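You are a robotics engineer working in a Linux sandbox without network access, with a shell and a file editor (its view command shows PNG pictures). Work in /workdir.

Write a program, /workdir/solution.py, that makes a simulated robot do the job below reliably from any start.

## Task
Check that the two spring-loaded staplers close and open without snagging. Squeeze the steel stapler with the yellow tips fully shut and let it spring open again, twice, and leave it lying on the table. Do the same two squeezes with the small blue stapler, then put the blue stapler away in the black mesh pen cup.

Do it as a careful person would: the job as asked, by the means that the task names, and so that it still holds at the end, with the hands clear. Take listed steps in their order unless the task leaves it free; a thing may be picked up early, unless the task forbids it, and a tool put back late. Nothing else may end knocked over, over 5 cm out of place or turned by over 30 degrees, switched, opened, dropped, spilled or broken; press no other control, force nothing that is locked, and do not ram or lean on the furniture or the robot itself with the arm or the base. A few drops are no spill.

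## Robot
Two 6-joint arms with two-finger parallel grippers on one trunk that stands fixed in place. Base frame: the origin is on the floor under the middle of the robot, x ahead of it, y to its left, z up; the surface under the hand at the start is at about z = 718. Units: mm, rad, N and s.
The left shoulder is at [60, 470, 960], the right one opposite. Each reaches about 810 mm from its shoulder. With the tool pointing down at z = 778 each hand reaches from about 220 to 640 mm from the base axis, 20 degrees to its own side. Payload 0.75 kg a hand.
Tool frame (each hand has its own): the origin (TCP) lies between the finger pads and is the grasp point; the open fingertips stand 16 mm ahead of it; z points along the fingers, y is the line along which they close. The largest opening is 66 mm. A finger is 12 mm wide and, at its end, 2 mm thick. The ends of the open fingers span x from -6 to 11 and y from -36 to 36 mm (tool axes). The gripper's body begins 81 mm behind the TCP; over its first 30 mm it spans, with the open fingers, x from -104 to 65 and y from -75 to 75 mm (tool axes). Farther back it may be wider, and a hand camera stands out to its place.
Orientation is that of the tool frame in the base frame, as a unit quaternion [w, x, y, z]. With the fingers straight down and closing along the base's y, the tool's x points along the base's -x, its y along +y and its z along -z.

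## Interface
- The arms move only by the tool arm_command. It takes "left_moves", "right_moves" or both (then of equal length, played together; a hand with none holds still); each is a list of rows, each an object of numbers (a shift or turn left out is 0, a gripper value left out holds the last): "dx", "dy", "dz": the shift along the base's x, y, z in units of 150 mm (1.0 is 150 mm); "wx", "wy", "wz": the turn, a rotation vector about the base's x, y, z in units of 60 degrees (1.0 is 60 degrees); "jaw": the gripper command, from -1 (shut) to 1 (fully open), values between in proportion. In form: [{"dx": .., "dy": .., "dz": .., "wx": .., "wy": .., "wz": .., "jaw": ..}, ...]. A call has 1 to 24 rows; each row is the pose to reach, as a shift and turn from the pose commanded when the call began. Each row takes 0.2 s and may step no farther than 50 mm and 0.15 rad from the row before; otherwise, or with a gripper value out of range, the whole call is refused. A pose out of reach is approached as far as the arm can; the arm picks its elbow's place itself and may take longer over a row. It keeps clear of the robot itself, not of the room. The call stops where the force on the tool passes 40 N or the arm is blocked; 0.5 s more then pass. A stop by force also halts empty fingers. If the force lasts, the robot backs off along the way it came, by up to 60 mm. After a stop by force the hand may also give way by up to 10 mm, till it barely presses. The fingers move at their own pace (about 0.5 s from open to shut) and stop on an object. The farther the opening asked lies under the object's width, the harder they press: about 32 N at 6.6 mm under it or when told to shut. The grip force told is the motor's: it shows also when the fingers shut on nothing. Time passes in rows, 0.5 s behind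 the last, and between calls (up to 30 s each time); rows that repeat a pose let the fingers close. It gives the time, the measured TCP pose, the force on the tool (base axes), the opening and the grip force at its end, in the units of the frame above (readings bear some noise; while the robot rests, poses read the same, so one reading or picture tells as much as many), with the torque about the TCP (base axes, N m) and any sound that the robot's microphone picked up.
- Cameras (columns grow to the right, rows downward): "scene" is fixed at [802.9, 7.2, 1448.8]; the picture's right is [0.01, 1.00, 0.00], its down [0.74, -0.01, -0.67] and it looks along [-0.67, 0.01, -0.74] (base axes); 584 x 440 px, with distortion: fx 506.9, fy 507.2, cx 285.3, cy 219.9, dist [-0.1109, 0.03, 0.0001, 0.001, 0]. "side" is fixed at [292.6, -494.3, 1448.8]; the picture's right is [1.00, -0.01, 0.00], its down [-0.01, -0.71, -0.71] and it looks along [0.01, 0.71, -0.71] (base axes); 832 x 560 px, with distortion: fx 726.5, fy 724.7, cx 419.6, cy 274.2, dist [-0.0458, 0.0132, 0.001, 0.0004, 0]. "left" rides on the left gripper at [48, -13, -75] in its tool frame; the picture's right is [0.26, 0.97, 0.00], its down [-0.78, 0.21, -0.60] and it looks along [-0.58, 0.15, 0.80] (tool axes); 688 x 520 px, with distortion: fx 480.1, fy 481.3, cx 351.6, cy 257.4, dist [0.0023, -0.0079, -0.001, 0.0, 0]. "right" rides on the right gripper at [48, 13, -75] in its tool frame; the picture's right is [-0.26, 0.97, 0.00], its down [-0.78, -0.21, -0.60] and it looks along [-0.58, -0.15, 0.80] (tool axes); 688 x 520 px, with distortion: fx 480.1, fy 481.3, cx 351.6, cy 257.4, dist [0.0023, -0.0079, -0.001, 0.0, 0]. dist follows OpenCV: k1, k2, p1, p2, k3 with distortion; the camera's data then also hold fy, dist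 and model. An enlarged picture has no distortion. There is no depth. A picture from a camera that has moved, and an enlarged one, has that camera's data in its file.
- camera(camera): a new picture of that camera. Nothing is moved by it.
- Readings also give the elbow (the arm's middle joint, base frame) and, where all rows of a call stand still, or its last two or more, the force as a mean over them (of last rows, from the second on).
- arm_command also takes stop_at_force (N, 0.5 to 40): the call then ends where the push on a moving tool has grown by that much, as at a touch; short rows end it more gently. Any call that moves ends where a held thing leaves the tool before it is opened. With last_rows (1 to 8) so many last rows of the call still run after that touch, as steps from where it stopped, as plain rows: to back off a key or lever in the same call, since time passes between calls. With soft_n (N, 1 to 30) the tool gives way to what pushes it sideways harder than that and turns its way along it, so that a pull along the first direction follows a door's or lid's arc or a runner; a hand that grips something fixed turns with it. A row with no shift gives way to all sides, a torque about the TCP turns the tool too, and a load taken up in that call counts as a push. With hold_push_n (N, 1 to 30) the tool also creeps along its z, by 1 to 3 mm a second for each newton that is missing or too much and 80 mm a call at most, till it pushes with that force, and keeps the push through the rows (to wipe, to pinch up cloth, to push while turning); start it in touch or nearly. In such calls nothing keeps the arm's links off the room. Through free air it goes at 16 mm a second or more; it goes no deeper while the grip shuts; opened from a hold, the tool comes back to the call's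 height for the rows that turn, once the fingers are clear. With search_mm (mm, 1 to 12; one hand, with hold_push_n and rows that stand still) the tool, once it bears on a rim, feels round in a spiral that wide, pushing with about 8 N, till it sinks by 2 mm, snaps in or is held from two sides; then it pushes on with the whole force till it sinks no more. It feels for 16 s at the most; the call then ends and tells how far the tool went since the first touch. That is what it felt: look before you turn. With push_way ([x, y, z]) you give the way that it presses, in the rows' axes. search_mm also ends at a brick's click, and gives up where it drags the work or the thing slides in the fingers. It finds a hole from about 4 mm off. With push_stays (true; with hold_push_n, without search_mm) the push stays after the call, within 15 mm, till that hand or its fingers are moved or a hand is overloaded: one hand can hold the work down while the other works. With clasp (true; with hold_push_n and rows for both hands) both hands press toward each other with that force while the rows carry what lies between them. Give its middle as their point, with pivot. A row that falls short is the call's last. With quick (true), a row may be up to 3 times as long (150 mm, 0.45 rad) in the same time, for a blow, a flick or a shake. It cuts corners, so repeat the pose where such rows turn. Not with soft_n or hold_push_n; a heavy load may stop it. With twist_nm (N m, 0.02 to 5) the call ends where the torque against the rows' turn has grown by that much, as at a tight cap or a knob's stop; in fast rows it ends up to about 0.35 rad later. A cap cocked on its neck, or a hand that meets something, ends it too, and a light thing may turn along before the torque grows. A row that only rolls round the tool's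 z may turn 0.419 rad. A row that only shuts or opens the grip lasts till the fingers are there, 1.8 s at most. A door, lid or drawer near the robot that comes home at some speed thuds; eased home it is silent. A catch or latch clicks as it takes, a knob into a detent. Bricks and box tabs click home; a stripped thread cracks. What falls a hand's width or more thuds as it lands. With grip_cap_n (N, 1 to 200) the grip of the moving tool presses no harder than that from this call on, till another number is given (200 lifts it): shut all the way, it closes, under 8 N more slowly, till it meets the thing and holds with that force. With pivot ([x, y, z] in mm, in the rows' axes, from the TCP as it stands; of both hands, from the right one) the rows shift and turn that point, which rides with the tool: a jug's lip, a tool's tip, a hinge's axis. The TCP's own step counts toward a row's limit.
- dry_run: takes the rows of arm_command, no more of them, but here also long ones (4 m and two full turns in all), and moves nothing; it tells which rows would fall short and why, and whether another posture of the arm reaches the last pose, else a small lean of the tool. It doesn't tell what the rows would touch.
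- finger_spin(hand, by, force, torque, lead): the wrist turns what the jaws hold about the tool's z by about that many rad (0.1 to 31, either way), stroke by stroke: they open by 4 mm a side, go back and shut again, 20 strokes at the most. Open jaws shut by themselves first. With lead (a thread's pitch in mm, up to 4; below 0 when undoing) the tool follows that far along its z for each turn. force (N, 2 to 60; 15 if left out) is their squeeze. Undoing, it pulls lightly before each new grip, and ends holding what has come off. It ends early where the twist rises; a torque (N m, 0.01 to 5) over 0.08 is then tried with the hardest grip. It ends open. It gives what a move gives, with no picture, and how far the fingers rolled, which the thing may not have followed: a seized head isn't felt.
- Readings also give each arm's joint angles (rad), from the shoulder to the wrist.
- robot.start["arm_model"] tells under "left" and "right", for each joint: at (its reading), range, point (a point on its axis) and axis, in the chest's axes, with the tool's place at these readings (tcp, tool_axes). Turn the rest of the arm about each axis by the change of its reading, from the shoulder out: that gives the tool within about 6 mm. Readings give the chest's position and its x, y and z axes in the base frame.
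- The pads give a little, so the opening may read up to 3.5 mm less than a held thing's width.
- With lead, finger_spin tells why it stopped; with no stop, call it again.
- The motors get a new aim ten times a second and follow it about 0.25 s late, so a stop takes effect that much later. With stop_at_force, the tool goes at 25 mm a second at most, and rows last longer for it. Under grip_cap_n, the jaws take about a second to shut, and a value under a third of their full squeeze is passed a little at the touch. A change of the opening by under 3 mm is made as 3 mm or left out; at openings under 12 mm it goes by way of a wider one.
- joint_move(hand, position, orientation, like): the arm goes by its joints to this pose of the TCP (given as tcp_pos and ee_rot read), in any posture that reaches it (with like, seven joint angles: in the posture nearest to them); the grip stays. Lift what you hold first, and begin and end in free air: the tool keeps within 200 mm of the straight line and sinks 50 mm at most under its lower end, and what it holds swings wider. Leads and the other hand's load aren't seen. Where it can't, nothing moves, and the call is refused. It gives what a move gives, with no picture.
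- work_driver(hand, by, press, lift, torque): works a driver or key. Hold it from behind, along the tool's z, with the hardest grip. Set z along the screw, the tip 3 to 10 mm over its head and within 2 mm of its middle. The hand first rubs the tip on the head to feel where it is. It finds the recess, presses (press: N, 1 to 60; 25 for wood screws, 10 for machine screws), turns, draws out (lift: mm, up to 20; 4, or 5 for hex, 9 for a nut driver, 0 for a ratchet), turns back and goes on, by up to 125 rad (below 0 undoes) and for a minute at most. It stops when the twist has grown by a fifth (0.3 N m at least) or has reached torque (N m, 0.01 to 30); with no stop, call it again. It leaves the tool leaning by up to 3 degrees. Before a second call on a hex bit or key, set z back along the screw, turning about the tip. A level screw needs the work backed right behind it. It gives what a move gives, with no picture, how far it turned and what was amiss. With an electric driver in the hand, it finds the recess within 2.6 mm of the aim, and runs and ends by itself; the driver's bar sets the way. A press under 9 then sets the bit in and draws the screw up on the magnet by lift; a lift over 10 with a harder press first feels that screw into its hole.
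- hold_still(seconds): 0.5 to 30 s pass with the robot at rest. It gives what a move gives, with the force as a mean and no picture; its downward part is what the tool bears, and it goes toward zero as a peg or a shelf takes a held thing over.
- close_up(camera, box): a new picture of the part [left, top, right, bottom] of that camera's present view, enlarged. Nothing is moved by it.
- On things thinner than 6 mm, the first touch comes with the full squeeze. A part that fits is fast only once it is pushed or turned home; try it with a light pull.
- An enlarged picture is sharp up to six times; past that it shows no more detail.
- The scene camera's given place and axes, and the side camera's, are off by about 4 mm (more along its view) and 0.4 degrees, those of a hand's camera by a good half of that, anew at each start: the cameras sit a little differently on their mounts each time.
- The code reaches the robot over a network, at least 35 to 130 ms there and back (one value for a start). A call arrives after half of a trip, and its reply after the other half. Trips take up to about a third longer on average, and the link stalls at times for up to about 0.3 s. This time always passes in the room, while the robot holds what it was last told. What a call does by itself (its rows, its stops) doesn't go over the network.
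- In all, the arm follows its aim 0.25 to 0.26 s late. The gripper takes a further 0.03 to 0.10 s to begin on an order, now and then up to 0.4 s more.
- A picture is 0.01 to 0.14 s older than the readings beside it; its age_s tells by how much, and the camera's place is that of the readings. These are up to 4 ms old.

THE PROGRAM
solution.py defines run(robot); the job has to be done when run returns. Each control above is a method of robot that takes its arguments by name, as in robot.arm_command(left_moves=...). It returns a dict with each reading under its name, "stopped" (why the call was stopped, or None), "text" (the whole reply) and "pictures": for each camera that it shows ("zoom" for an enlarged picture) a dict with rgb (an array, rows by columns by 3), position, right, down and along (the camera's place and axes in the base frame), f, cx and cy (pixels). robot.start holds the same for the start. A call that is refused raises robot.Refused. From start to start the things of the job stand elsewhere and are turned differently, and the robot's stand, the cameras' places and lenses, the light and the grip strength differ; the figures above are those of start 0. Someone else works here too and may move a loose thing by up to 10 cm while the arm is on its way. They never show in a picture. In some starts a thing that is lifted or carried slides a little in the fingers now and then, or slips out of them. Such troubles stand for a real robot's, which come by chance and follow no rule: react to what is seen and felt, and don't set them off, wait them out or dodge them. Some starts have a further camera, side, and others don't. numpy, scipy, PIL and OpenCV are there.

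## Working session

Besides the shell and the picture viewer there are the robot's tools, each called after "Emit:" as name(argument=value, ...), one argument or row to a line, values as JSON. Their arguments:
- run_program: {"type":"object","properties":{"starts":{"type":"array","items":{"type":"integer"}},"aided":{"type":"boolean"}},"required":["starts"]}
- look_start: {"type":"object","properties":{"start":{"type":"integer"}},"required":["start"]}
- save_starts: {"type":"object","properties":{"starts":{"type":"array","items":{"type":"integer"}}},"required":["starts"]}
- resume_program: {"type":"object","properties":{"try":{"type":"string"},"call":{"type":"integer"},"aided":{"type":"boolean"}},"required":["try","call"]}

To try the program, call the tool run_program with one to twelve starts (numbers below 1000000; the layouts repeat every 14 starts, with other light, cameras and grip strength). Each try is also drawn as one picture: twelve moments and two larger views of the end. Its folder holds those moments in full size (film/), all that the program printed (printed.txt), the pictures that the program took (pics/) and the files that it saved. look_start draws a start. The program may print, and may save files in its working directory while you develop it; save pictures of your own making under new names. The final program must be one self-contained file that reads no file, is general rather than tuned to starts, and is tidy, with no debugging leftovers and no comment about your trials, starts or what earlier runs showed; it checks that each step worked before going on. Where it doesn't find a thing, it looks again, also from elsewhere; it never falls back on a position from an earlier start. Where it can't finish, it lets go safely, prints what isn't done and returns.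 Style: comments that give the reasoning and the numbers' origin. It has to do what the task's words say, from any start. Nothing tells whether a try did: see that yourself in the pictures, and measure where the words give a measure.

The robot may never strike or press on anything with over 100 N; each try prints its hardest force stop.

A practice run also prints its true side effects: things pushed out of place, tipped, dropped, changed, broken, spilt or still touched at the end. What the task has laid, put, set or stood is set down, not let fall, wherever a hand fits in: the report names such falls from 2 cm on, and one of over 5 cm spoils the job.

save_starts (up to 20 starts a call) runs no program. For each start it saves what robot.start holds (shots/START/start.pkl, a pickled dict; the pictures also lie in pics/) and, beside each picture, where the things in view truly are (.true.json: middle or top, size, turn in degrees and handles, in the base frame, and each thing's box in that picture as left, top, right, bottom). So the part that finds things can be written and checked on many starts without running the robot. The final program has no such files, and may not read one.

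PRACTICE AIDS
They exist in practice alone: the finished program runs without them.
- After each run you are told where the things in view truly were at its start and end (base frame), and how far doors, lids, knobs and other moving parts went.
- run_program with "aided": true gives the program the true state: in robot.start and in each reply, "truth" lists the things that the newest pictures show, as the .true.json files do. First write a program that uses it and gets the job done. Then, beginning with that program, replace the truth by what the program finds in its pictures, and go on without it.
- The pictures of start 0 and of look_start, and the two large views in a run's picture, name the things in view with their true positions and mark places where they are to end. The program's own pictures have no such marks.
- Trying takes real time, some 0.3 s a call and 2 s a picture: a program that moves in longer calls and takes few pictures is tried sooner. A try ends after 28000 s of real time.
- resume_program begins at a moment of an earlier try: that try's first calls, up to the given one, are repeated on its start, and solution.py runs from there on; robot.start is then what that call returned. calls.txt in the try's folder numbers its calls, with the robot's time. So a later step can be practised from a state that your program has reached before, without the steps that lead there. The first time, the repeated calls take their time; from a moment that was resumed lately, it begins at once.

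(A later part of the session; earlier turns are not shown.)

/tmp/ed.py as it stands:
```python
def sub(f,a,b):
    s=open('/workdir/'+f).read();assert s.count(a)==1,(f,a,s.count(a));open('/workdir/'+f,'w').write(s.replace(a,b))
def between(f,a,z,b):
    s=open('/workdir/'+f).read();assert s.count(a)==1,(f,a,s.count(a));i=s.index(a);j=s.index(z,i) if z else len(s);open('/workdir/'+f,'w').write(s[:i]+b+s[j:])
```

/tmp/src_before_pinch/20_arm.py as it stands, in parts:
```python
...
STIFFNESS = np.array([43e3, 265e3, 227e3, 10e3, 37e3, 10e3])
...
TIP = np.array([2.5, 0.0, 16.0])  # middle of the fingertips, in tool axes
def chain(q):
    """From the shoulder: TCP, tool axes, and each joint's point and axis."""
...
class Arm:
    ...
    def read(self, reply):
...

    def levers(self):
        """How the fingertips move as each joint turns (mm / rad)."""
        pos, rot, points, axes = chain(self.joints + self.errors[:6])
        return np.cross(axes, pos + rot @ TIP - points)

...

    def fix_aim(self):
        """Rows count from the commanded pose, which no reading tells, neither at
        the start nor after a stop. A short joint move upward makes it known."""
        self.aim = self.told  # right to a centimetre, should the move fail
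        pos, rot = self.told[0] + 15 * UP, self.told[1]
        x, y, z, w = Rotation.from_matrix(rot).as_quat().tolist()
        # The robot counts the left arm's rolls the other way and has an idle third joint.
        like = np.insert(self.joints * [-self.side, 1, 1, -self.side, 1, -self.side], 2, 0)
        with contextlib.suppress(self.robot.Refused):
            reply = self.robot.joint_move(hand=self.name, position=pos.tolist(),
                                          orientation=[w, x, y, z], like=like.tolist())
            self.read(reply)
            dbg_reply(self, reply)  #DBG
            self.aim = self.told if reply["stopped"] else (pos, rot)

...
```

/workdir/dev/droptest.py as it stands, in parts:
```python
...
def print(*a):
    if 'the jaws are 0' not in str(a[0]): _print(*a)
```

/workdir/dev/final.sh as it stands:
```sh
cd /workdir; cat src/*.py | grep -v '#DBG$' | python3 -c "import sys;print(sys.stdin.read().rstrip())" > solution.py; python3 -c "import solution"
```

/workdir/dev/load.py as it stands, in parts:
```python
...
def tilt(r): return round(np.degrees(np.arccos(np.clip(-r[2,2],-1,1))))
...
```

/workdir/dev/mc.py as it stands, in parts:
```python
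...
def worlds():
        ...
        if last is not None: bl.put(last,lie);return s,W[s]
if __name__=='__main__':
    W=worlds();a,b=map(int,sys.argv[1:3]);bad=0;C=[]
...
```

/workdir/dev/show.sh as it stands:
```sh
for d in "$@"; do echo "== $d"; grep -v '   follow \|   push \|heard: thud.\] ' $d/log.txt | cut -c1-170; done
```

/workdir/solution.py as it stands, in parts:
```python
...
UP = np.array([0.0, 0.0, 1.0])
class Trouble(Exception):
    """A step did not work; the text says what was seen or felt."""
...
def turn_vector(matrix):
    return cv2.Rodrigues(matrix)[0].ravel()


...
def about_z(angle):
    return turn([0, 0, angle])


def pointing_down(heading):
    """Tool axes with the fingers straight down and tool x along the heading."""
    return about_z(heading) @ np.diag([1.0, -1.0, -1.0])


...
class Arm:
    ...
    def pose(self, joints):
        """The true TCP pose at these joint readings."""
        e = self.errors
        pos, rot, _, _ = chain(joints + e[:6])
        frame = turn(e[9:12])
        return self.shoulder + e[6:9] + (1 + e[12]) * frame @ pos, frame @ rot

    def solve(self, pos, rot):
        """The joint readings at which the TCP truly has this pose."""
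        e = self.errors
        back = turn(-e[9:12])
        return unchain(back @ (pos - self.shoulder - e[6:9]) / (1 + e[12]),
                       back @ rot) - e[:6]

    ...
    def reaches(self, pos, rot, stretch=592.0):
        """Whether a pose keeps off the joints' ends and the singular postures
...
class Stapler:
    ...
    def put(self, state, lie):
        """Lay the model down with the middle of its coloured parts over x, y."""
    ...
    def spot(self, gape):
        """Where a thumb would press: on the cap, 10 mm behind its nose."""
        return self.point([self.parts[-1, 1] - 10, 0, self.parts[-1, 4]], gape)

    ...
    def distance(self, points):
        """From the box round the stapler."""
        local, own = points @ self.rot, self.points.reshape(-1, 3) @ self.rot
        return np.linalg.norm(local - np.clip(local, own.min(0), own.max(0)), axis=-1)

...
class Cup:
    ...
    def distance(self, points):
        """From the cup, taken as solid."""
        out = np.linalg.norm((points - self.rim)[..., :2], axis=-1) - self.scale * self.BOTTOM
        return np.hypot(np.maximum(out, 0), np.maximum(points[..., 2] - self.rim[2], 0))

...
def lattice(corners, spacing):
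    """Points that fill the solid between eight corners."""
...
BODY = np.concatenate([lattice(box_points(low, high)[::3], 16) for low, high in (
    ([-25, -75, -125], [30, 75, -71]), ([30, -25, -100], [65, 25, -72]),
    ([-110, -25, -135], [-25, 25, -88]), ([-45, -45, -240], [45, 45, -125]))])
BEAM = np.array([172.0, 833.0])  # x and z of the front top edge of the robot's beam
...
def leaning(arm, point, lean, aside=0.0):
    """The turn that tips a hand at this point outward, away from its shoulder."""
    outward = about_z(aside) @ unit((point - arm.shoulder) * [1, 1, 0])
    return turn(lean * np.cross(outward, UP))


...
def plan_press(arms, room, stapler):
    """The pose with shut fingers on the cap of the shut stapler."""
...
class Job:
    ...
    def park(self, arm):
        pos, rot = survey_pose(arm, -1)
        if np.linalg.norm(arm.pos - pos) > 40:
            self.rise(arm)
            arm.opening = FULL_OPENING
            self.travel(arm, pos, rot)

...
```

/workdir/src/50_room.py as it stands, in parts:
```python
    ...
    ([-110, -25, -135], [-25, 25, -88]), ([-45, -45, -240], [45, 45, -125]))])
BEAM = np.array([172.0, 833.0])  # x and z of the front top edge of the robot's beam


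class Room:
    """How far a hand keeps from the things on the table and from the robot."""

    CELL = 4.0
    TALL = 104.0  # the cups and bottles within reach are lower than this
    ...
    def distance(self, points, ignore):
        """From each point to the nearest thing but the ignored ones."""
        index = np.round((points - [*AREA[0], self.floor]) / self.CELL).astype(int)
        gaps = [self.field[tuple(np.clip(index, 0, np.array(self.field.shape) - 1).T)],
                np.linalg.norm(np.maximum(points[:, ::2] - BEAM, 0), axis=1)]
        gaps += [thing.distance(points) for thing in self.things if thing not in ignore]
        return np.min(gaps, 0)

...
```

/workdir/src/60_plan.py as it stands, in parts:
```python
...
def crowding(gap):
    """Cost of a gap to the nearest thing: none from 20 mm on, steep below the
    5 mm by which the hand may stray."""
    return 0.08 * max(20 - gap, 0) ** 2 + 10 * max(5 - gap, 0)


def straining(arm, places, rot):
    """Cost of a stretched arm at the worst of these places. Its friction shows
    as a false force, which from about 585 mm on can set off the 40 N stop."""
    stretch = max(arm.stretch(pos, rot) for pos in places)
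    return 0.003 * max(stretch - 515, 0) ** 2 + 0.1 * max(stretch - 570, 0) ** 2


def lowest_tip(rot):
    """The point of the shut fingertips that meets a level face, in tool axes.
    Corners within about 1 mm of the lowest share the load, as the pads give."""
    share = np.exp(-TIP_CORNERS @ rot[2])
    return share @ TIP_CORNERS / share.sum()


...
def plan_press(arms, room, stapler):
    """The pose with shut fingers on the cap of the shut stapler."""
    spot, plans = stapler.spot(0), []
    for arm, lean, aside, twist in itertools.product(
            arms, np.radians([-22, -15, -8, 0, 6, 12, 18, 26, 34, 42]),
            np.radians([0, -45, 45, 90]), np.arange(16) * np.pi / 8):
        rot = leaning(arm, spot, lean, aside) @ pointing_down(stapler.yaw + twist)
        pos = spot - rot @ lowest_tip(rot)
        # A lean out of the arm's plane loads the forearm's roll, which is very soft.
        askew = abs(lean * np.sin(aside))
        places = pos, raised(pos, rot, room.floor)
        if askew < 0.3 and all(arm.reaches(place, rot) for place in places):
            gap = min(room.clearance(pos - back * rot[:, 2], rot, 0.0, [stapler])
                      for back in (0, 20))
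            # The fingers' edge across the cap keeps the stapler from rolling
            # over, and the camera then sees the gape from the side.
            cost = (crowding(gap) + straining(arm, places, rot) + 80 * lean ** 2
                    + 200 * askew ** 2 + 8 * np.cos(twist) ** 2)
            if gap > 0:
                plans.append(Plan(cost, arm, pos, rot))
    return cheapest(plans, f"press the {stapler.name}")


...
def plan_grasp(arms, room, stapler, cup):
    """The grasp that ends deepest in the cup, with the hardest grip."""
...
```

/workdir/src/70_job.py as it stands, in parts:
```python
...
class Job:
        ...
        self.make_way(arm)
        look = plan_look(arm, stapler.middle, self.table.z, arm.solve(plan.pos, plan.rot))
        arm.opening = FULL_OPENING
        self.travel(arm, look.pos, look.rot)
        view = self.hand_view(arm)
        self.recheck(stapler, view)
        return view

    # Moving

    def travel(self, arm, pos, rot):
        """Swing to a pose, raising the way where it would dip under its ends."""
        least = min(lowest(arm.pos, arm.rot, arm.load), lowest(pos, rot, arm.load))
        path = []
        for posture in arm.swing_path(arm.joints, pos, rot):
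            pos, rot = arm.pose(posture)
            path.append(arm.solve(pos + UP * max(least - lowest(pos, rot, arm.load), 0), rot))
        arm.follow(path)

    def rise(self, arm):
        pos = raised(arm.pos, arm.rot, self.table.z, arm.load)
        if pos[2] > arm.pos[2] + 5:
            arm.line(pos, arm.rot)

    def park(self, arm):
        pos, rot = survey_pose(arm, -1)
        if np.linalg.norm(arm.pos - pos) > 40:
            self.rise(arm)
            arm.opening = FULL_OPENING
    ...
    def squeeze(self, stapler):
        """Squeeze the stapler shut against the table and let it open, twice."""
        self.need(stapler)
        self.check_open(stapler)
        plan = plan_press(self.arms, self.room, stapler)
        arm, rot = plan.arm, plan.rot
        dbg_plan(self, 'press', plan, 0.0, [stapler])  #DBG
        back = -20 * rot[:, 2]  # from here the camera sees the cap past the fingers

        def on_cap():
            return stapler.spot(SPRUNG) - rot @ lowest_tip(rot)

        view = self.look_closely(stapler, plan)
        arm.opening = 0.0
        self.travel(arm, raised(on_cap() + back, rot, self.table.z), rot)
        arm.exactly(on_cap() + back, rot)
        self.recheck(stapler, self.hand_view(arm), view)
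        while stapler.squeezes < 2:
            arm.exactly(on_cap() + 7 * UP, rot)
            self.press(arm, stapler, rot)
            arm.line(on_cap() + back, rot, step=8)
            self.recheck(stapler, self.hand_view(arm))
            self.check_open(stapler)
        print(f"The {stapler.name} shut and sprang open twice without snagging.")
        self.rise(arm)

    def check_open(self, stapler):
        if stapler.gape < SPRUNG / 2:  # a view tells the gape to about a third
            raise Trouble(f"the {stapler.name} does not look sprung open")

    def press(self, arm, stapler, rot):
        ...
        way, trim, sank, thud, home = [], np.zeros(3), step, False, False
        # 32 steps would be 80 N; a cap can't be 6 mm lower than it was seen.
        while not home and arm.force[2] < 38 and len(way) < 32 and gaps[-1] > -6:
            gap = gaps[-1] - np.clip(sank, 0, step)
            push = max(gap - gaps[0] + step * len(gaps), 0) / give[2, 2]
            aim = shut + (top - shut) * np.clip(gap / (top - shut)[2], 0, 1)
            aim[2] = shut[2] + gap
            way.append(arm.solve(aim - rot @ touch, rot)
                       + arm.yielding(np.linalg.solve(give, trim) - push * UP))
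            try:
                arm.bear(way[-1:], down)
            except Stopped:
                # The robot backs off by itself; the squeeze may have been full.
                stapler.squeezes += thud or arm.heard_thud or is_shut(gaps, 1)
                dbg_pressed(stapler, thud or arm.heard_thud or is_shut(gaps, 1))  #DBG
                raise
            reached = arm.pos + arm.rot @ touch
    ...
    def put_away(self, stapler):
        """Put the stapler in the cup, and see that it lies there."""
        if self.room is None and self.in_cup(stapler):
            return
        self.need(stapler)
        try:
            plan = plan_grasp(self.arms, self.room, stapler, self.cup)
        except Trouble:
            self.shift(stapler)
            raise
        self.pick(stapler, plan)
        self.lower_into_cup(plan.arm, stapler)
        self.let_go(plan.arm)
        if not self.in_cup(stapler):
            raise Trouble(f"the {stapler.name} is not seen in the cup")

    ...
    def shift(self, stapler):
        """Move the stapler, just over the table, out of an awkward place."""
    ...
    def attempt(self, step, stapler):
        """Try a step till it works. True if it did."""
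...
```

```bash
cd /workdir && cp dev/final_v1.py solution.py && cat >> solution.py <<'EOF'


def run(robot):
    import re, pickle
    job = Job(robot); out = []
    rng = np.random.default_rng(0)
    for arm in job.arms:
        job.park(arm)
    for arm in job.arms:
        n = 0
        while n < 150:
            p = np.array([rng.uniform(205, 300), rng.uniform(-150, 300) * arm.side, 745.0])
            rot = leaning(arm, p, rng.uniform(-0.4, 0.6), rng.uniform(-1, 1)) @ pointing_down(rng.uniform(0, 6.28))
            if not (arm.reaches(p, rot) and arm.reaches(p + 130 * UP, rot) and arm.reaches(p - 50 * UP, rot, 600)):
                continue
            n += 1
            path = np.linspace(arm.joints, arm.solve(p + 180 * UP, rot), 5)[1:]
            poses = [arm.pose(q) for q in path] + [(p + (60 - 6 * k) * UP, rot) for k in range(20)]
            rows = [dict(zip(("dx", "dy", "dz", "wx", "wy", "wz"), np.r_[(a - arm.aim[0]) / 150, turn_vector(b @ arm.aim[1].T) / np.radians(60)].tolist())) for a, b in poses]
            try:
                t = robot.dry_run(**{arm.name + "_moves": rows})["text"]
            except robot.Refused as e:
                t = 'REFUSED ' + str(e)
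            out.append((arm.name, poses, t))
    pickle.dump(out, open('guard.pkl', 'wb'))
EOF
```

```text
(no output)
```

Emit:
run_program(
  starts=[77101],
  aided=true,
)

```text
start 77101: the program ran to its end; ended at 46 s after 305 calls; force stops 0; side effects: none; picture: runs/038_start77101/film.png
truly, at the start (base frame, mm): steel stapler arm middle [371.0, 118.0, 749.0], turned to -0.0 degrees (shut 0.0, open 13.0); small blue stapler arm middle [330.0, -47.0, 745.0], turned to -0.0 degrees (shut 0.0, open 13.0); small blue stapler middle [330.0, -47.0, 734.0], turned 61.0 degrees; black mesh pen cup middle [546.0, -45.0, 772.0], turned -64.0 degrees; white fluted cup middle [488.0, 221.0, 761.0], turned -96.0 degrees; steel stapler middle [372.0, 118.0, 734.0], turned -96.0 degrees; tiny off-white bottle cap middle [656.0, 72.0, 769.0], turned -96.0 degrees; small purple bottle cap middle [536.0, -207.0, 791.0], turned -96.0 degrees; tiny off-white bottle middle [656.0, 72.0, 748.0], turned -96.0 degrees; small purple bottle middle [536.0, -207.0, 759.0], turned -96.0 degrees
truly, at the end (base frame, mm): steel stapler arm middle [371.0, 118.0, 749.0], turned to -0.0 degrees (shut 0.0, open 13.0); small blue stapler arm middle [330.0, -47.0, 745.0], turned to -0.0 degrees (shut 0.0, open 13.0); small blue stapler middle [330.0, -47.0, 734.0], turned 61.0 degrees; black mesh pen cup middle [546.0, -45.0, 772.0], turned -64.0 degrees; white fluted cup middle [488.0, 221.0, 761.0], turned -96.0 degrees; kettle base middle [491.0, -363.0, 737.0], turned -96.0 degrees; small purple bottle cap middle [536.0, -207.0, 791.0], turned -96.0 degrees; small purple bottle middle [536.0, -207.0, 759.0], turned -96.0 degrees; steel stapler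 middle [372.0, 118.0, 734.0], turned -96.0 degrees; teaspoon middle [381.0, -522.0, 730.0], turned -90.0 degrees
truly, parts that move: steel stapler arm turns from 0 (shut) to 13 (open) degrees: -0 at the start, -0 to -0 on the way, -0 at the end; small blue stapler arm turns from 0 (shut) to 13 (open) degrees: -0 at the start, -0 to -0 on the way, -0 at the end
```

```bash
cd /workdir && cp dev/final_v1.py solution.py && cat > dev/guard.py <<'EOF'
import sys,pickle,re,glob;sys.path.insert(0,'/workdir')
from solution import *
np.set_printoptions(precision=0,suppress=True,linewidth=200)
D=pickle.load(open(glob.glob('/workdir/runs/038*/guard.pkl')[0],'rb'))
def gap(p,r):
    P=p+BODY@r.T;d=P[:,::2]-BEAM
    g=np.linalg.norm(np.maximum(d,0),axis=1)+np.minimum(d.max(1),0)
    k=g.argmin();return g[k],BODY[k],P[k]
hit=[];free=[]
for name,poses,t in D:
    m=re.search(r'fall short: rows? (\d+)',t)
    if m and "robot's body" in t:
        k=int(m[1])-1
        if k>4: hit.append((gap(*poses[k])[0],gap(*poses[k-1])[0],*gap(*poses[k])[1:],poses[k][0]))
    elif not m and 'REFUSED' not in t: free.append(gap(*poses[-1])[0])
if __name__=='__main__':
    print(len(D),len(hit),len(free));print(collections.Counter(re.sub(r'[-\d., ]+',' ',t)[:70] for _,_,t in D).most_common(8))
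    print('first refused',np.sort([h[0] for h in hit]));print('last allowed',np.sort([h[1] for h in hit]));print('free',np.sort(free)[:30])
    for h in sorted(hit,key=lambda h:-h[0])[:10]:print(round(h[0]),*h[2:])
EOF
python3 dev/guard.py
```

```text
300 104 131
[('every row is in reach', 131), ("right hand would fall short: row (row : the arm would meet the robot's", 81), ("left hand would fall short: row (row : the arm would meet the robot's ", 78), ('left hand would fall short: row (row : joint at its end ( is at the sh', 9), ('right hand would fall short: row (row : joint at its end ( is at the s', 1)]
first refused [-17. -16. -16. -16. -15. -15. -14. -14. -14. -13. -13. -13. -13. -13. -13. -13. -13. -13. -12. -12. -12. -12. -12. -12. -12. -12. -11. -11. -11. -11. -10. -10. -10.  -9.  -9.  -9.  -8.  -7.  -6.
  -6.  -6.  -6.  -6.  -6.  -6.  -5.  -4.  -4.  -4.  -3.  -3.  -3.  -3.  -3.  -3.  -3.  -3.  -2.  -2.  -2.  -2.  -2.  -1.  -1.  -1.  -1.  -1.  -0.   0.   0.   0.   1.   1.   1.   2.   2.   3.   3.
   3.   4.   6.   8.  14.  14.  14.  15.  15.  18.  18.  19.  19.  20.  20.  20.  22.  22.  23.  25.  29.  29.  31.  31.  37.  40.]
last allowed [-13. -13. -11. -10. -10. -10.  -9.  -9.  -8.  -8.  -8.  -8.  -8.  -8.  -7.  -7.  -7.  -7.  -7.  -7.  -6.  -6.  -6.  -6.  -6.  -6.  -6.  -6.  -5.  -5.  -5.  -5.  -4.  -4.  -4.  -4.  -4.  -4.  -3.
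  -3.  -3.  -3.  -3.  -2.  -2.  -2.  -2.  -1.  -1.  -1.  -1.  -1.  -0.  -0.  -0.   0.   0.   0.   1.   1.   1.   1.   2.   2.   2.   2.   3.   3.   3.   3.   3.   4.   4.   5.   5.   5.   6.   6.
   6.   7.   8.   9.  19.  20.  20.  20.  21.  23.  24.  25.  25.  25.  26.  26.  28.  28.  29.  30.  35.  35.  37.  37.  43.  45.]
free [-15. -13.  -4.  -3.  -2.   0.   1.   2.   2.   2.   2.   4.   4.   4.   5.   6.   6.   6.   6.   7.   8.   8.   9.   9.   9.  10.  10.  10.  10.  11.]
40 [-25.  45. -71.] [178. 121. 872.] [225. 132. 799.]
37 [-25.   0. -71.] [ 182. -258.  869.] [ 206. -269.  799.]
31 [-25. -75. -71.] [160. -11. 864.] [236.  24. 799.]
31 [ 30. -60. -71.] [174.  60. 864.] [234.  30. 793.]
29 [ 65.   0. -72.] [180.  53. 861.] [224.  -8. 799.]
29 [ 16.  75. -71.] [ 181. -136.  860.] [ 216. -201.  787.]
25 [-110.   25.  -88.] [182. 124. 856.] [228. 237. 781.]
23 [  2.  75. -71.] [ 179. -163.  855.] [ 232. -212.  781.]
22 [-25. -75. -71.] [ 171. -147.  855.] [ 218. -214.  787.]
22 [ 30. -75. -71.] [ 162. -240.  855.] [ 236. -192.  793.]
```

```bash
cd /workdir && sed -i 's/^def gap(p,r):/BODY=np.vstack([BODY,finger_points(66.)])\ndef gap(p,r):/' dev/guard.py && python3 dev/guard.py | tail -n +3 | cut -c1-220 | grep -v '^  *-'; ls dev; sed -n 1,60p dev/mc*.py | cut -c1-200
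```

```text
first refused [-17. -16. -16. -16. -15. -15. -14. -14. -14. -13. -13. -13. -13. -13. -13. -13. -13. -13. -12. -12. -12. -12. -12. -12. -12. -12. -11. -11. -11. -11. -10. -10. -10.  -9.  -9.  -9.  -8.  -7.  -6.
   1.   1.   2.   2.   2.   2.   2.   2.   2.   2.   3.   3.   3.   3.   3.   3.   3.   3.   3.   3.   3.   3.   4.   4.   5.   5.]
last allowed [-13. -13. -11. -10. -10. -10.  -9.  -9.  -8.  -8.  -8.  -8.  -8.  -8.  -7.  -7.  -7.  -7.  -7.  -7.  -6.  -6.  -6.  -6.  -6.  -6.  -6.  -6.  -5.  -5.  -5.  -5.  -4.  -4.  -4.  -4.  -4.  -4.  -3.
   3.   3.   4.   4.   4.   4.   4.   4.   4.   4.   4.   4.   4.   4.   4.   4.   5.   5.   5.   5.   5.   6.   6.   6.   6.   7.]
free [-15. -13.  -4.  -3.  -2.   0.   1.   2.   2.   2.   2.   4.   4.   4.   5.   6.   6.   6.   6.   7.   8.   8.   9.   9.   9.  10.  10.  10.  10.  11.]
5 [-25.  60. -44.] [ 177. -253.  828.] [ 209. -199.  781.]
5 [-25.  60. -44.] [ 177. -244.  824.] [ 231. -217.  775.]
4 [ 30. -60. -44.] [176. 282. 827.] [241. 273. 781.]
4 [-25. -75. -71.] [176. 139. 814.] [219.  53. 769.]
3 [-25. -60. -44.] [ 175. -163.  829.] [ 218. -214.  787.]
3 [ 18. -58. -38.] [174.  35. 835.] [236.  24. 799.]
3 [-20.  38. -32.] [ 175. -114.  834.] [208. -90. 799.]
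3 [ 18. -53. -23.] [175. -27. 830.] [224.  -8. 799.]
3 [ 30.  60. -44.] [ 171. -157.  836.] [ 216. -201.  787.]
3 [-110.   25. -104.] [175.  21. 824.] [288.  25. 721.]
basic.py
brief.py
build.sh
dbg.py
dragtest.py
droptest.py
ed.py
final.sh
final_v1.py
guard.py
leads.py
load.py
m1.png
m2.png
mc.py
mc2.py
mc3.py
mc4.py
mc5.py
mont.py
pics.py
probe.py
pstat.py
resumetest.py
show.sh
slide.py
stall.py
stall2.py
t3.py
truth.py
exec(open('/workdir/dev/load.py').read())
import os
def worlds():
    f='/tmp/worlds.pkl'
    if not os.path.exists(f):
        W={}
        for s in DATA:
            arms,room,st,bl,c=world(s);W[s]=(room.floor,np.float32(room.field),st.state,bl.state,c.rim,c.scale)
        pickle.dump(W,open(f,'wb'))
    out={}
    for s,(z,field,a,b,rim,sc) in pickle.load(open(f,'rb')).items():
        tb=Table();tb.z=z;st=Stapler('steel',STEEL_PARTS,2,tb);bl=Stapler('blue',BLUE_PARTS,0,tb);c=Cup(tb)
        st.put(a,0);bl.put(b,0);c.rim,c.scale=rim,sc;room=Room.__new__(Room);room.floor,room.field,room.things=z,field,[st,bl,c]
        out[s]=([mkarm(s,'left'),mkarm(s,'right')],room,st,bl,c,b.copy())
    return out
def dropcase(W,seed):
    r=np.random.default_rng(seed);s=list(W)[seed%len(W)];arms,room,st,bl,c,b0=W[s]
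    while 1:
        lie=r.choice(6,p=[.22,.3,.3,.12,.04,.02]);state=b0.copy();state[2]=r.uniform(0,2*np.pi)
        p0=b0[:2]+(c.rim[:2]-b0[:2])*max(0,r.uniform(-1,1));d=r.normal(0,55,2);last=None
        for t in np.linspace(0,1,60):
            state[:2]=p0+t*d;bl.put(state,lie)
            P=np.concatenate([lattice(b[::3],8) for b in bl.points])
            if room.distance(P,[bl]).min()<=0: break
            last=state.copy()
        if last is not None: bl.put(last,lie);return s,W[s]
if __name__=='__main__':
    W=worlds();a,b=map(int,sys.argv[1:3]);bad=0;C=[]
    for seed in range(a,b):
        s,(arms,room,st,bl,c,_)=dropcase(W,seed)
        try: p=plan_grasp(arms,room,bl,c);C.append(p.cost)
        except Trouble:
            P=bl.points.reshape(-1,3);bad+=1
            print(seed,'s',s,'lie',bl.lie,bl.middle[:2],round(np.degrees(bl.yaw)),'cup',round(c.distance(P).min()),'other',round(room.distance(P,[bl,c]).min()),flush=True)
    print('bad',bad,'of',b-a,np.percentile(C,[50,75,90,97]))
__name__='x'
exec(open('/workdir/dev/mc.py').read())
W=worlds()
def allgrips(st):
    along,across,upright=st.rot.T
    G=[('cheekA',st.point([-18,0,11]),across,21),('capA',st.point([16.5,0,17],SPRUNG),across,21),('noseA',st.point([23,0,17],SPRUNG),across,21),('rearA',st.point([-24,0,11]),across,21),('midA',st.poin
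    if along[2]<.4: G+=[('cheekU',st.point([-18,0,11]),upright,23),('rearU',st.point([-24,0,11]),upright,22),('midU',st.point([0,0,13.5]),upright,28),('noseU',st.point([20,0,16.5]),upright,35)]
    return [g for g in G if abs(g[2][2])<.72 and g[1][2]>st.points[...,2].min()+6]
for seed in map(int,sys.argv[1:]):
    s,(arms,room,st,bl,c,_)=dropcase(W,seed);print('== seed',seed,'s',s,'lie',bl.lie,bl.middle[:2])
    for n,point,line,w in allgrips(bl):
        res=[]
        for arm,slant,flip,roll in itertools.product(arms,np.radians(np.arange(-50,51,10)),(1,-1),(0,-.15,.15,-.3,.3,-.45,.45)):
            level=unit(np.cross(UP,flip*line));square=np.transpose([level,flip*line,np.cross(level,flip*line)])
            rot=square@about_x(roll)@about_y(slant);pos=point-rot@TIP;start=backed_off(pos,rot)
            held=(bl.points.reshape(-1,3)-pos)@rot
            if all(arm.reaches(p,rot) for p in (pos,start,raised(pos,rot,room.floor,held))):
                res.append([min(room.clearance(p,rot,o,[bl]) for p in (pos,start)) for o in (w+21,w+10)]+[np.degrees(slant),roll,arm.side])
        if res:
            R=np.array(res);old=R[(abs(R[:,2])<41)&(abs(R[:,3])<.31)]
            print('  ',n.ljust(7),'old %5.0f small %5.0f'%(old[:,0].max(initial=-99),old[:,1].max(initial=-99)),'wide',R[R[:,1].argmax()])
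__name__='x'
exec(open('/workdir/dev/mc.py').read())
W=worlds()
for seed in map(int,sys.argv[1:]):
```

```bash
cd /workdir && python3 - <<'EOF'
exec(open('dev/ed.py').read())
between('src/20_arm.py','    def levers(self):','    def fix_aim(self):','''    def levers(self, joints):
        """How the fingertips move as each joint turns (mm / rad)."""
        pos, rot, points, axes = chain(joints + self.errors[:6])
        return np.cross(axes, pos + rot @ TIP - points)

    def yielding(self, joints, force):
        """How far the joints' aims must lead for the fingertips to exert a force."""
        return self.levers(joints) @ force / STIFFNESS

    def compliance(self):
        """How far the fingertips give way to a force (mm / N, a matrix)."""
        levers = self.levers(self.joints)
        return levers.T / STIFFNESS @ levers

''')
sub('src/70_job.py','+ arm.yielding(np.linalg.solve(give, trim) - push * UP))','+ arm.yielding(arm.joints, np.linalg.solve(give, trim) - push * UP))')
sub('src/50_room.py','''of the robot's beam

''','''of the robot's beam


def off_beam(points):
    return np.linalg.norm(np.maximum(points[:, ::2] - BEAM, 0), axis=1)

''')
sub('src/50_room.py','''                np.linalg.norm(np.maximum(points[:, ::2] - BEAM, 0), axis=1)]''','''                off_beam(points)]''')
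sub('src/60_plan.py','''def lowest_tip(rot):''','''def baulking(arm, pos, rot):
    """Cost of a press that the robot may cut short. Under a push the aim lies
    centimetres below the hand, and no aim within 5 mm of the beam is followed."""
    joints = arm.solve(pos, rot)
    aims = [chain(joints + arm.yielding(joints, -push * UP)) for push in (10, 20, 30, 40)]
    return 15 * sum(off_beam(arm.shoulder + place + BODY @ axes.T).min() < 5
                    for place, axes, _, _ in aims) ** 2


def lowest_tip(rot):''')
sub('src/60_plan.py','''            cost = (crowding(gap) + straining(arm, places, rot) + 80 * lean ** 2
                    + 200 * askew ** 2 + 8 * np.cos(twist) ** 2)''','''            cost = (crowding(gap) + straining(arm, places, rot) + baulking(arm, pos, rot)
                    + 80 * lean ** 2 + 200 * askew ** 2 + 8 * np.cos(twist) ** 2)''')
EOF
sh dev/build.sh; cat dev/mc5.py | cut -c1-220; cat dev/resumetest.py | cut -c1-200; grep -h PRESSED runs/030*/log.txt | grep blue | awk '{print $8}' | sort -n | tr '\n' ' '
```

```text
__name__='x'
exec(open('/workdir/dev/mc.py').read())
W=worlds();a,b=map(int,sys.argv[1:3]);bad=0;C=[];S0={s:W[s][2].state.copy() for s in W}
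for seed in range(a,b):
    r=np.random.default_rng(seed);s=list(W)[seed%len(W)];arms,room,st,bl,c,b0=W[s];st.put(S0[s],0);bl.put(b0,0)
    t=bl if seed%3 else st;s0=t.state.copy()
    while 1:
        state=s0.copy();state[:2]+=r.uniform(40,100)*about_z(r.uniform(0,7))[:2,0];state[2]+=r.normal(0,.15);t.put(state,0)
        P=np.concatenate([lattice(b[::3],8) for b in t.points]);g=room.distance(P,[t]).min()
        if g>8: break
    try: p=plan_press(arms,room,t);C.append(p.cost);(p.cost>70) and print('  hard',seed,s,t.name,t.origin[:2],round(g),round(p.cost),tilt(p.rot),round(p.arm.stretch(p.pos,p.rot)))
    except Trouble:
        bad+=1
        try: sh=round(plan_shift(arms,room,t,c)[0].cost)
        except Trouble: sh=None
        print(seed,'s',s,t.name,t.origin[:2],round(np.degrees(t.yaw)),'cup',round(c.distance(P).min()),'gap',round(g),'shift',sh,flush=True)
print('bad',bad,'of',int(sys.argv[2])-a,np.percentile(C,[50,75,90,97]))

def _jr(self):
    self.blue.handled=True;print(self.attempt(self.put_away,self.blue))
Job.run=_jr
21 23 24 24 24 24 24 25 25 26 26 27 27 27 28 28 28 28 29 29 
```

```bash
cd /workdir && cat > dev/mc6.py <<'EOF'
__name__='x'
exec(open('/workdir/dev/mc.py').read())
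import solution as S
real=S.baulking
W=worlds();a,b=map(int,sys.argv[1:3]);R=[]
for seed in range(a,b):
    r=np.random.default_rng(seed);s=list(W)[seed%len(W)];arms,room,st,bl,c,b0=W[s]
    while 1:
        state=b0.copy();state[:2]+=r.uniform(40,100)*about_z(r.uniform(0,7))[:2,0];state[2]+=r.normal(0,.2);bl.put(state,0)
        P=np.concatenate([lattice(b[::3],8) for b in bl.points]);g=room.distance(P,[bl]).min()
        if g>8: break
    if bl.spot(0)[0]>300: continue
    out=[]
    for f in (lambda *a:0,real):
        S.baulking=f
        try:
            p=S.plan_press(arms,room,bl);k=real(p.arm,p.pos,p.rot);out+=[round((k/15)**.5),round(p.cost-f(p.arm,p.pos,p.rot)),tilt(p.rot)]
        except Trouble: out+=[9,0,0]
    R.append(out)
    if out[3] or out[4]>50: print(seed,s,bl.spot(0)[:2],out,flush=True)
R=np.array(R);print(len(R),'old',np.bincount(R[:,0].astype(int)),'new',np.bincount(R[:,3].astype(int)))
EOF
(python3 dev/mc6.py 0 150 > /tmp/a.txt & python3 dev/mc6.py 150 300 > /tmp/b.txt; wait); cat /tmp/a.txt /tmp/b.txt
```

```text
4 4 [199.8 -95.7] [2, 31, 15, 2, 31, 15]
16 19 [ 205.1 -106. ] [1, 20, 12, 1, 20, 12]
42 8 [210.    4.7] [4, 43, 15, 2, 111, 22]
101 19 [198.4 -58.9] [2, 25, 15, 2, 25, 15]
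107 5 [ 199.  -130.5] [2, 27, 15, 1, 72, 22]
110 8 [210.6 -44.3] [4, 39, 22, 4, 39, 22]
134 18 [198.8 -88.9] [2, 39, 22, 2, 39, 22]
49 old [28  3  7  8  3] new [42  2  4  0  1]
254 19 [ 207.3 -145.3] [1, 17, 15, 1, 17, 15]
283 11 [ 203.6 -150.7] [3, 32, 15, 2, 47, 22]
288 19 [206.4 -68.7] [3, 12, 8, 1, 44, 22]
60 old [40  5  6  9] new [57  2  1]
```

```bash
cd /workdir && python3 - <<'EOF'
exec(open('dev/ed.py').read())
between('src/60_plan.py','def baulking(','def lowest_tip(rot):','''def hardest_push(arm, pos, rot):
    """How hard the robot lets a pose press, up to its 40 N stop. Under a push the
    aim lies centimetres below the hand, and may not come within 5 mm of the beam."""
    joints = arm.solve(pos, rot)
    for push in range(0, 40, 10):
        place, axes, _, _ = chain(joints + arm.yielding(joints, -(push + 10) * UP))
        if off_beam(arm.shoulder + place + BODY @ axes.T).min() < 5:
            return push
    return 40


''')
sub('src/60_plan.py','''            # The fingers' edge across the cap keeps''','''            push = hardest_push(arm, pos, rot)
            # The fingers' edge across the cap keeps''')
sub('src/60_plan.py','''+ baulking(arm, pos, rot)
                    + 80 * lean ** 2 + 200 * askew ** 2 + 8 * np.cos(twist) ** 2)
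            if gap > 0:''','''+ 0.15 * (40 - push) ** 2
                    + 80 * lean ** 2 + 200 * askew ** 2 + 8 * np.cos(twist) ** 2)
            if gap > 0 and push >= 20:  # spring and joint friction take nearly 20 N''')
sub('src/70_job.py','''        plan = plan_press(self.arms, self.room, stapler)
''','''        plan = self.planned(plan_press, stapler)
''')
sub('src/70_job.py','''        try:
            plan = plan_grasp(self.arms, self.room, stapler, self.cup)
        except Trouble:
            self.shift(stapler)
            raise
''','''        plan = self.planned(plan_grasp, stapler, self.cup)
''')
sub('src/70_job.py','''    # Moving

''','''    # Moving

    def planned(self, planner, stapler, *more):
        """A plan for the stapler. Where there is none, the blue one, which need
        not keep its place, is shifted before the next try."""
        try:
            return planner(self.arms, self.room, stapler, *more)
        except Trouble:
            if stapler is self.blue:
                self.shift(stapler)
            raise

''')
sub('src/70_job.py','''    def check_open(self, stapler):
''','''    def check_open(self, stapler):
        if stapler.lie:
            raise Trouble(f"the {stapler.name} does not lie on its sole")
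''')
EOF
sh dev/build.sh; cat >> solution.py <<'EOF'

def _jr(self):
    print(self.attempt(self.squeeze,self.blue),self.attempt(self.put_away,self.blue))
Job.run=_jr
EOF
```

```text
(no output)
```

Emit:
resume_program(
  try="034_start77101",
  call=123,
  aided=true,
)

```text
start 77101: the program ran to its end; ended at 410 s after 128 calls; force stops 0; side effects: none; picture: runs/039_start77101/film.png
truly, at the start (base frame, mm): steel stapler arm middle [371.0, 118.0, 749.0], turned to -0.0 degrees (shut 0.0, open 13.0); small blue stapler arm middle [330.0, -47.0, 745.0], turned to -0.0 degrees (shut 0.0, open 13.0); small blue stapler middle [330.0, -47.0, 734.0], turned 61.0 degrees; black mesh pen cup middle [546.0, -45.0, 772.0], turned -64.0 degrees; white fluted cup middle [488.0, 221.0, 761.0], turned -96.0 degrees; steel stapler middle [372.0, 118.0, 734.0], turned -96.0 degrees; tiny off-white bottle cap middle [656.0, 72.0, 769.0], turned -96.0 degrees; small purple bottle cap middle [536.0, -207.0, 791.0], turned -96.0 degrees; tiny off-white bottle middle [656.0, 72.0, 748.0], turned -96.0 degrees; small purple bottle middle [536.0, -207.0, 759.0], turned -96.0 degrees
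truly, at the end (base frame, mm): steel stapler arm middle [372.0, 117.0, 749.0], turned to -0.0 degrees (shut 0.0, open 13.0); small blue stapler arm middle [551.0, -44.0, 749.0], turned to -0.0 degrees (shut 0.0, open 13.0); small blue stapler middle [552.0, -44.0, 738.0], turned 26.0 degrees; black mesh pen cup middle [548.0, -44.0, 772.0], turned -64.0 degrees; white fluted cup middle [488.0, 221.0, 761.0], turned -96.0 degrees; kettle base middle [491.0, -363.0, 737.0], turned -96.0 degrees; small purple bottle cap middle [536.0, -207.0, 791.0], turned -96.0 degrees; small purple bottle middle [536.0, -207.0, 759.0], turned -96.0 degrees; steel stapler middle [373.0, 117.0, 734.0], turned -96.0 degrees; teaspoon middle [381.0, -522.0, 730.0], turned -90.0 degrees; lid middle [570.0, -658.0, 877.0], turned -111.0 degrees; sponge middle [419.0, -652.0, 740.0]
truly, parts that move: steel stapler arm turns from 0 (shut) to 13 (open) degrees: -0 at the start, -0 to 13 on the way, -0 at the end; small blue stapler arm turns from 0 (shut) to 13 (open) degrees: -0 at the start, -0 to 13 on the way, -0 at the end; kettle lid turns from 0 (shut) to 85 (open) degrees: -0 at the start, -0 to -0 on the way, -0 at the end; kettle switch turns from 0 (shut) to 12 (open) degrees: -0 at the start, -0 to -0 on the way, -0 at the end
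The blue stapler shut and sprang open twice without snagging.
True True
```

```bash
cd /workdir && cat >> solution.py <<'EOF'
_pp=plan_press;_n=[0]
def plan_press(*a):
    _n[0]+=1
    if _n[0]==1: raise Trouble('test: no press plan')
    return _pp(*a)
EOF
```

```text
(no output)
```

Emit:
resume_program(
  try="034_start77101",
  call=123,
  aided=true,
)

```text
start 77101: the program ran to its end; ended at 518 s after 184 calls; force stops 0; side effects: none; picture: runs/040_start77101/film.png
truly, at the start (base frame, mm): steel stapler arm middle [371.0, 118.0, 749.0], turned to -0.0 degrees (shut 0.0, open 13.0); small blue stapler arm middle [330.0, -47.0, 745.0], turned to -0.0 degrees (shut 0.0, open 13.0); small blue stapler middle [330.0, -47.0, 734.0], turned 61.0 degrees; black mesh pen cup middle [546.0, -45.0, 772.0], turned -64.0 degrees; white fluted cup middle [488.0, 221.0, 761.0], turned -96.0 degrees; steel stapler middle [372.0, 118.0, 734.0], turned -96.0 degrees; tiny off-white bottle cap middle [656.0, 72.0, 769.0], turned -96.0 degrees; small purple bottle cap middle [536.0, -207.0, 791.0], turned -96.0 degrees; tiny off-white bottle middle [656.0, 72.0, 748.0], turned -96.0 degrees; small purple bottle middle [536.0, -207.0, 759.0], turned -96.0 degrees
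truly, at the end (base frame, mm): steel stapler arm middle [372.0, 117.0, 749.0], turned to -0.0 degrees (shut 0.0, open 13.0); small blue stapler arm middle [543.0, -50.0, 757.0], turned to -0.0 degrees (shut 0.0, open 13.0); small blue stapler middle [549.0, -40.0, 758.0], turned 57.0 degrees; black mesh pen cup middle [546.0, -45.0, 772.0], turned -64.0 degrees; white fluted cup middle [488.0, 221.0, 761.0], turned -96.0 degrees; kettle base middle [491.0, -363.0, 737.0], turned -96.0 degrees; small purple bottle cap middle [536.0, -207.0, 791.0], turned -96.0 degrees; small purple bottle middle [536.0, -207.0, 759.0], turned -96.0 degrees; steel stapler middle [373.0, 117.0, 734.0], turned -96.0 degrees; teaspoon middle [381.0, -522.0, 730.0], turned -90.0 degrees; lid middle [570.0, -658.0, 877.0], turned -111.0 degrees
truly, parts that move: steel stapler arm turns from 0 (shut) to 13 (open) degrees: -0 at the start, -0 to -0 on the way, -0 at the end; small blue stapler arm turns from 0 (shut) to 13 (open) degrees: -0 at the start, -0 to 13 on the way, -0 at the end; kettle lid turns from 0 (shut) to 85 (open) degrees: -0 at the start, -0 to -0 on the way, -0 at the end; kettle switch turns from 0 (shut) to 12 (open) degrees: -0 at the start, -0 to -0 on the way, -0 at the end
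Trouble: test: no press plan.
The blue stapler shut and sprang open twice without snagging.
True True
```

```bash
cd /workdir && sh dev/final.sh && sh dev/show.sh runs/039* runs/040* | grep '==\|PLAN\|PRESSED\|TROUBLE\|SHIFT\|linked'
```

```text
== runs/039_start77101
 247 linked 11 11 726.3
 247 PLAN press right cost 6 tilt 8 D 497 gap 14 [0.1 1.  1.8]
 287 PRESSED blue  True n 17 push 27 Fz 32 Fmax 32 h -0.0 [0.8 0.2 1.2 0.5 0.2] off [1.2 2.4] thud ang 13.0 tilt 0
 310 PRESSED blue  True n 15 push 22 Fz 30 Fmax 30 h -0.3 [1.9 1.9 0.6 0.1 0.2] off [1.1 1.9] thud ang 13.0 tilt 1
 319 PLAN grasp right cost 76 tilt 20 D 547 gap 18 [0.1 1.4 0.3]
 341 PLAN release right cost 56 tilt 36 D 521 gap 74 [-0.   0.4  0. ]
== runs/040_start77101
 247 linked 11 11 726.1
 247 SHIFT [55.4 23.   0. ] (33, np.float64(16.335497715953828))
 247 PLAN grasp left cost 4 tilt 40 D 503 gap 13 [-0.9  0.8  1.8]
 291 TROUBLE test: no press plan
 341 PLAN press right cost 1 tilt 6 D 499 gap 51 [0.  0.8 1.8]
 380 PRESSED blue  True n 18 push 30 Fz 33 Fmax 33 h -0.9 [0.9 0.6 0.9 0.4 0.1] off [3.5 1. ] thud ang 13.0 tilt 1
 404 PRESSED blue  True n 18 push 31 Fz 35 Fmax 35 h -1.1 [0.5 0.9 1.  0.5 0.2] off [2.5 0.7] thud ang 13.0 tilt 0
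 413 PLAN grasp right cost 64 tilt 10 D 454 gap 19 [-0.1  0.6  0.3]
 438 PLAN release right cost 70 tilt 44 D 519 gap 28 [0.8 0.5 2. ]
```

```bash
cd /workdir && sh dev/final.sh && cp solution.py dev/final_v2.py && grep -n -i 'dbg\|truth\|pickle\| open(\|_jr\|trial' solution.py; awk 'length>96{print FNR": "length}' solution.py; diff dev/final_v1.py solution.py | grep -c '^[<>]'; tail -22 solution.py
```

```text
57
                step(stapler)
                return True
            except troubles as trouble:
                print(f"Trouble: {trouble}.")
            for _ in range(self.TRIES):
                with contextlib.suppress(*troubles):
                    self.recover()
                    break
        return False

    def run(self):
        steps = [("squeezing the steel stapler twice", self.squeeze, self.steel),
                 ("squeezing the blue stapler twice", self.squeeze, self.blue),
                 ("putting the blue stapler in the pen cup", self.put_away, self.blue)]
        while steps and self.attempt(*steps[0][1:]):
            print(f"Done: {steps.pop(0)[0]}.")
        for what, _, _ in steps:
            print(f"Not done: {what}.")


def run(robot):
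    Job(robot).run()
```

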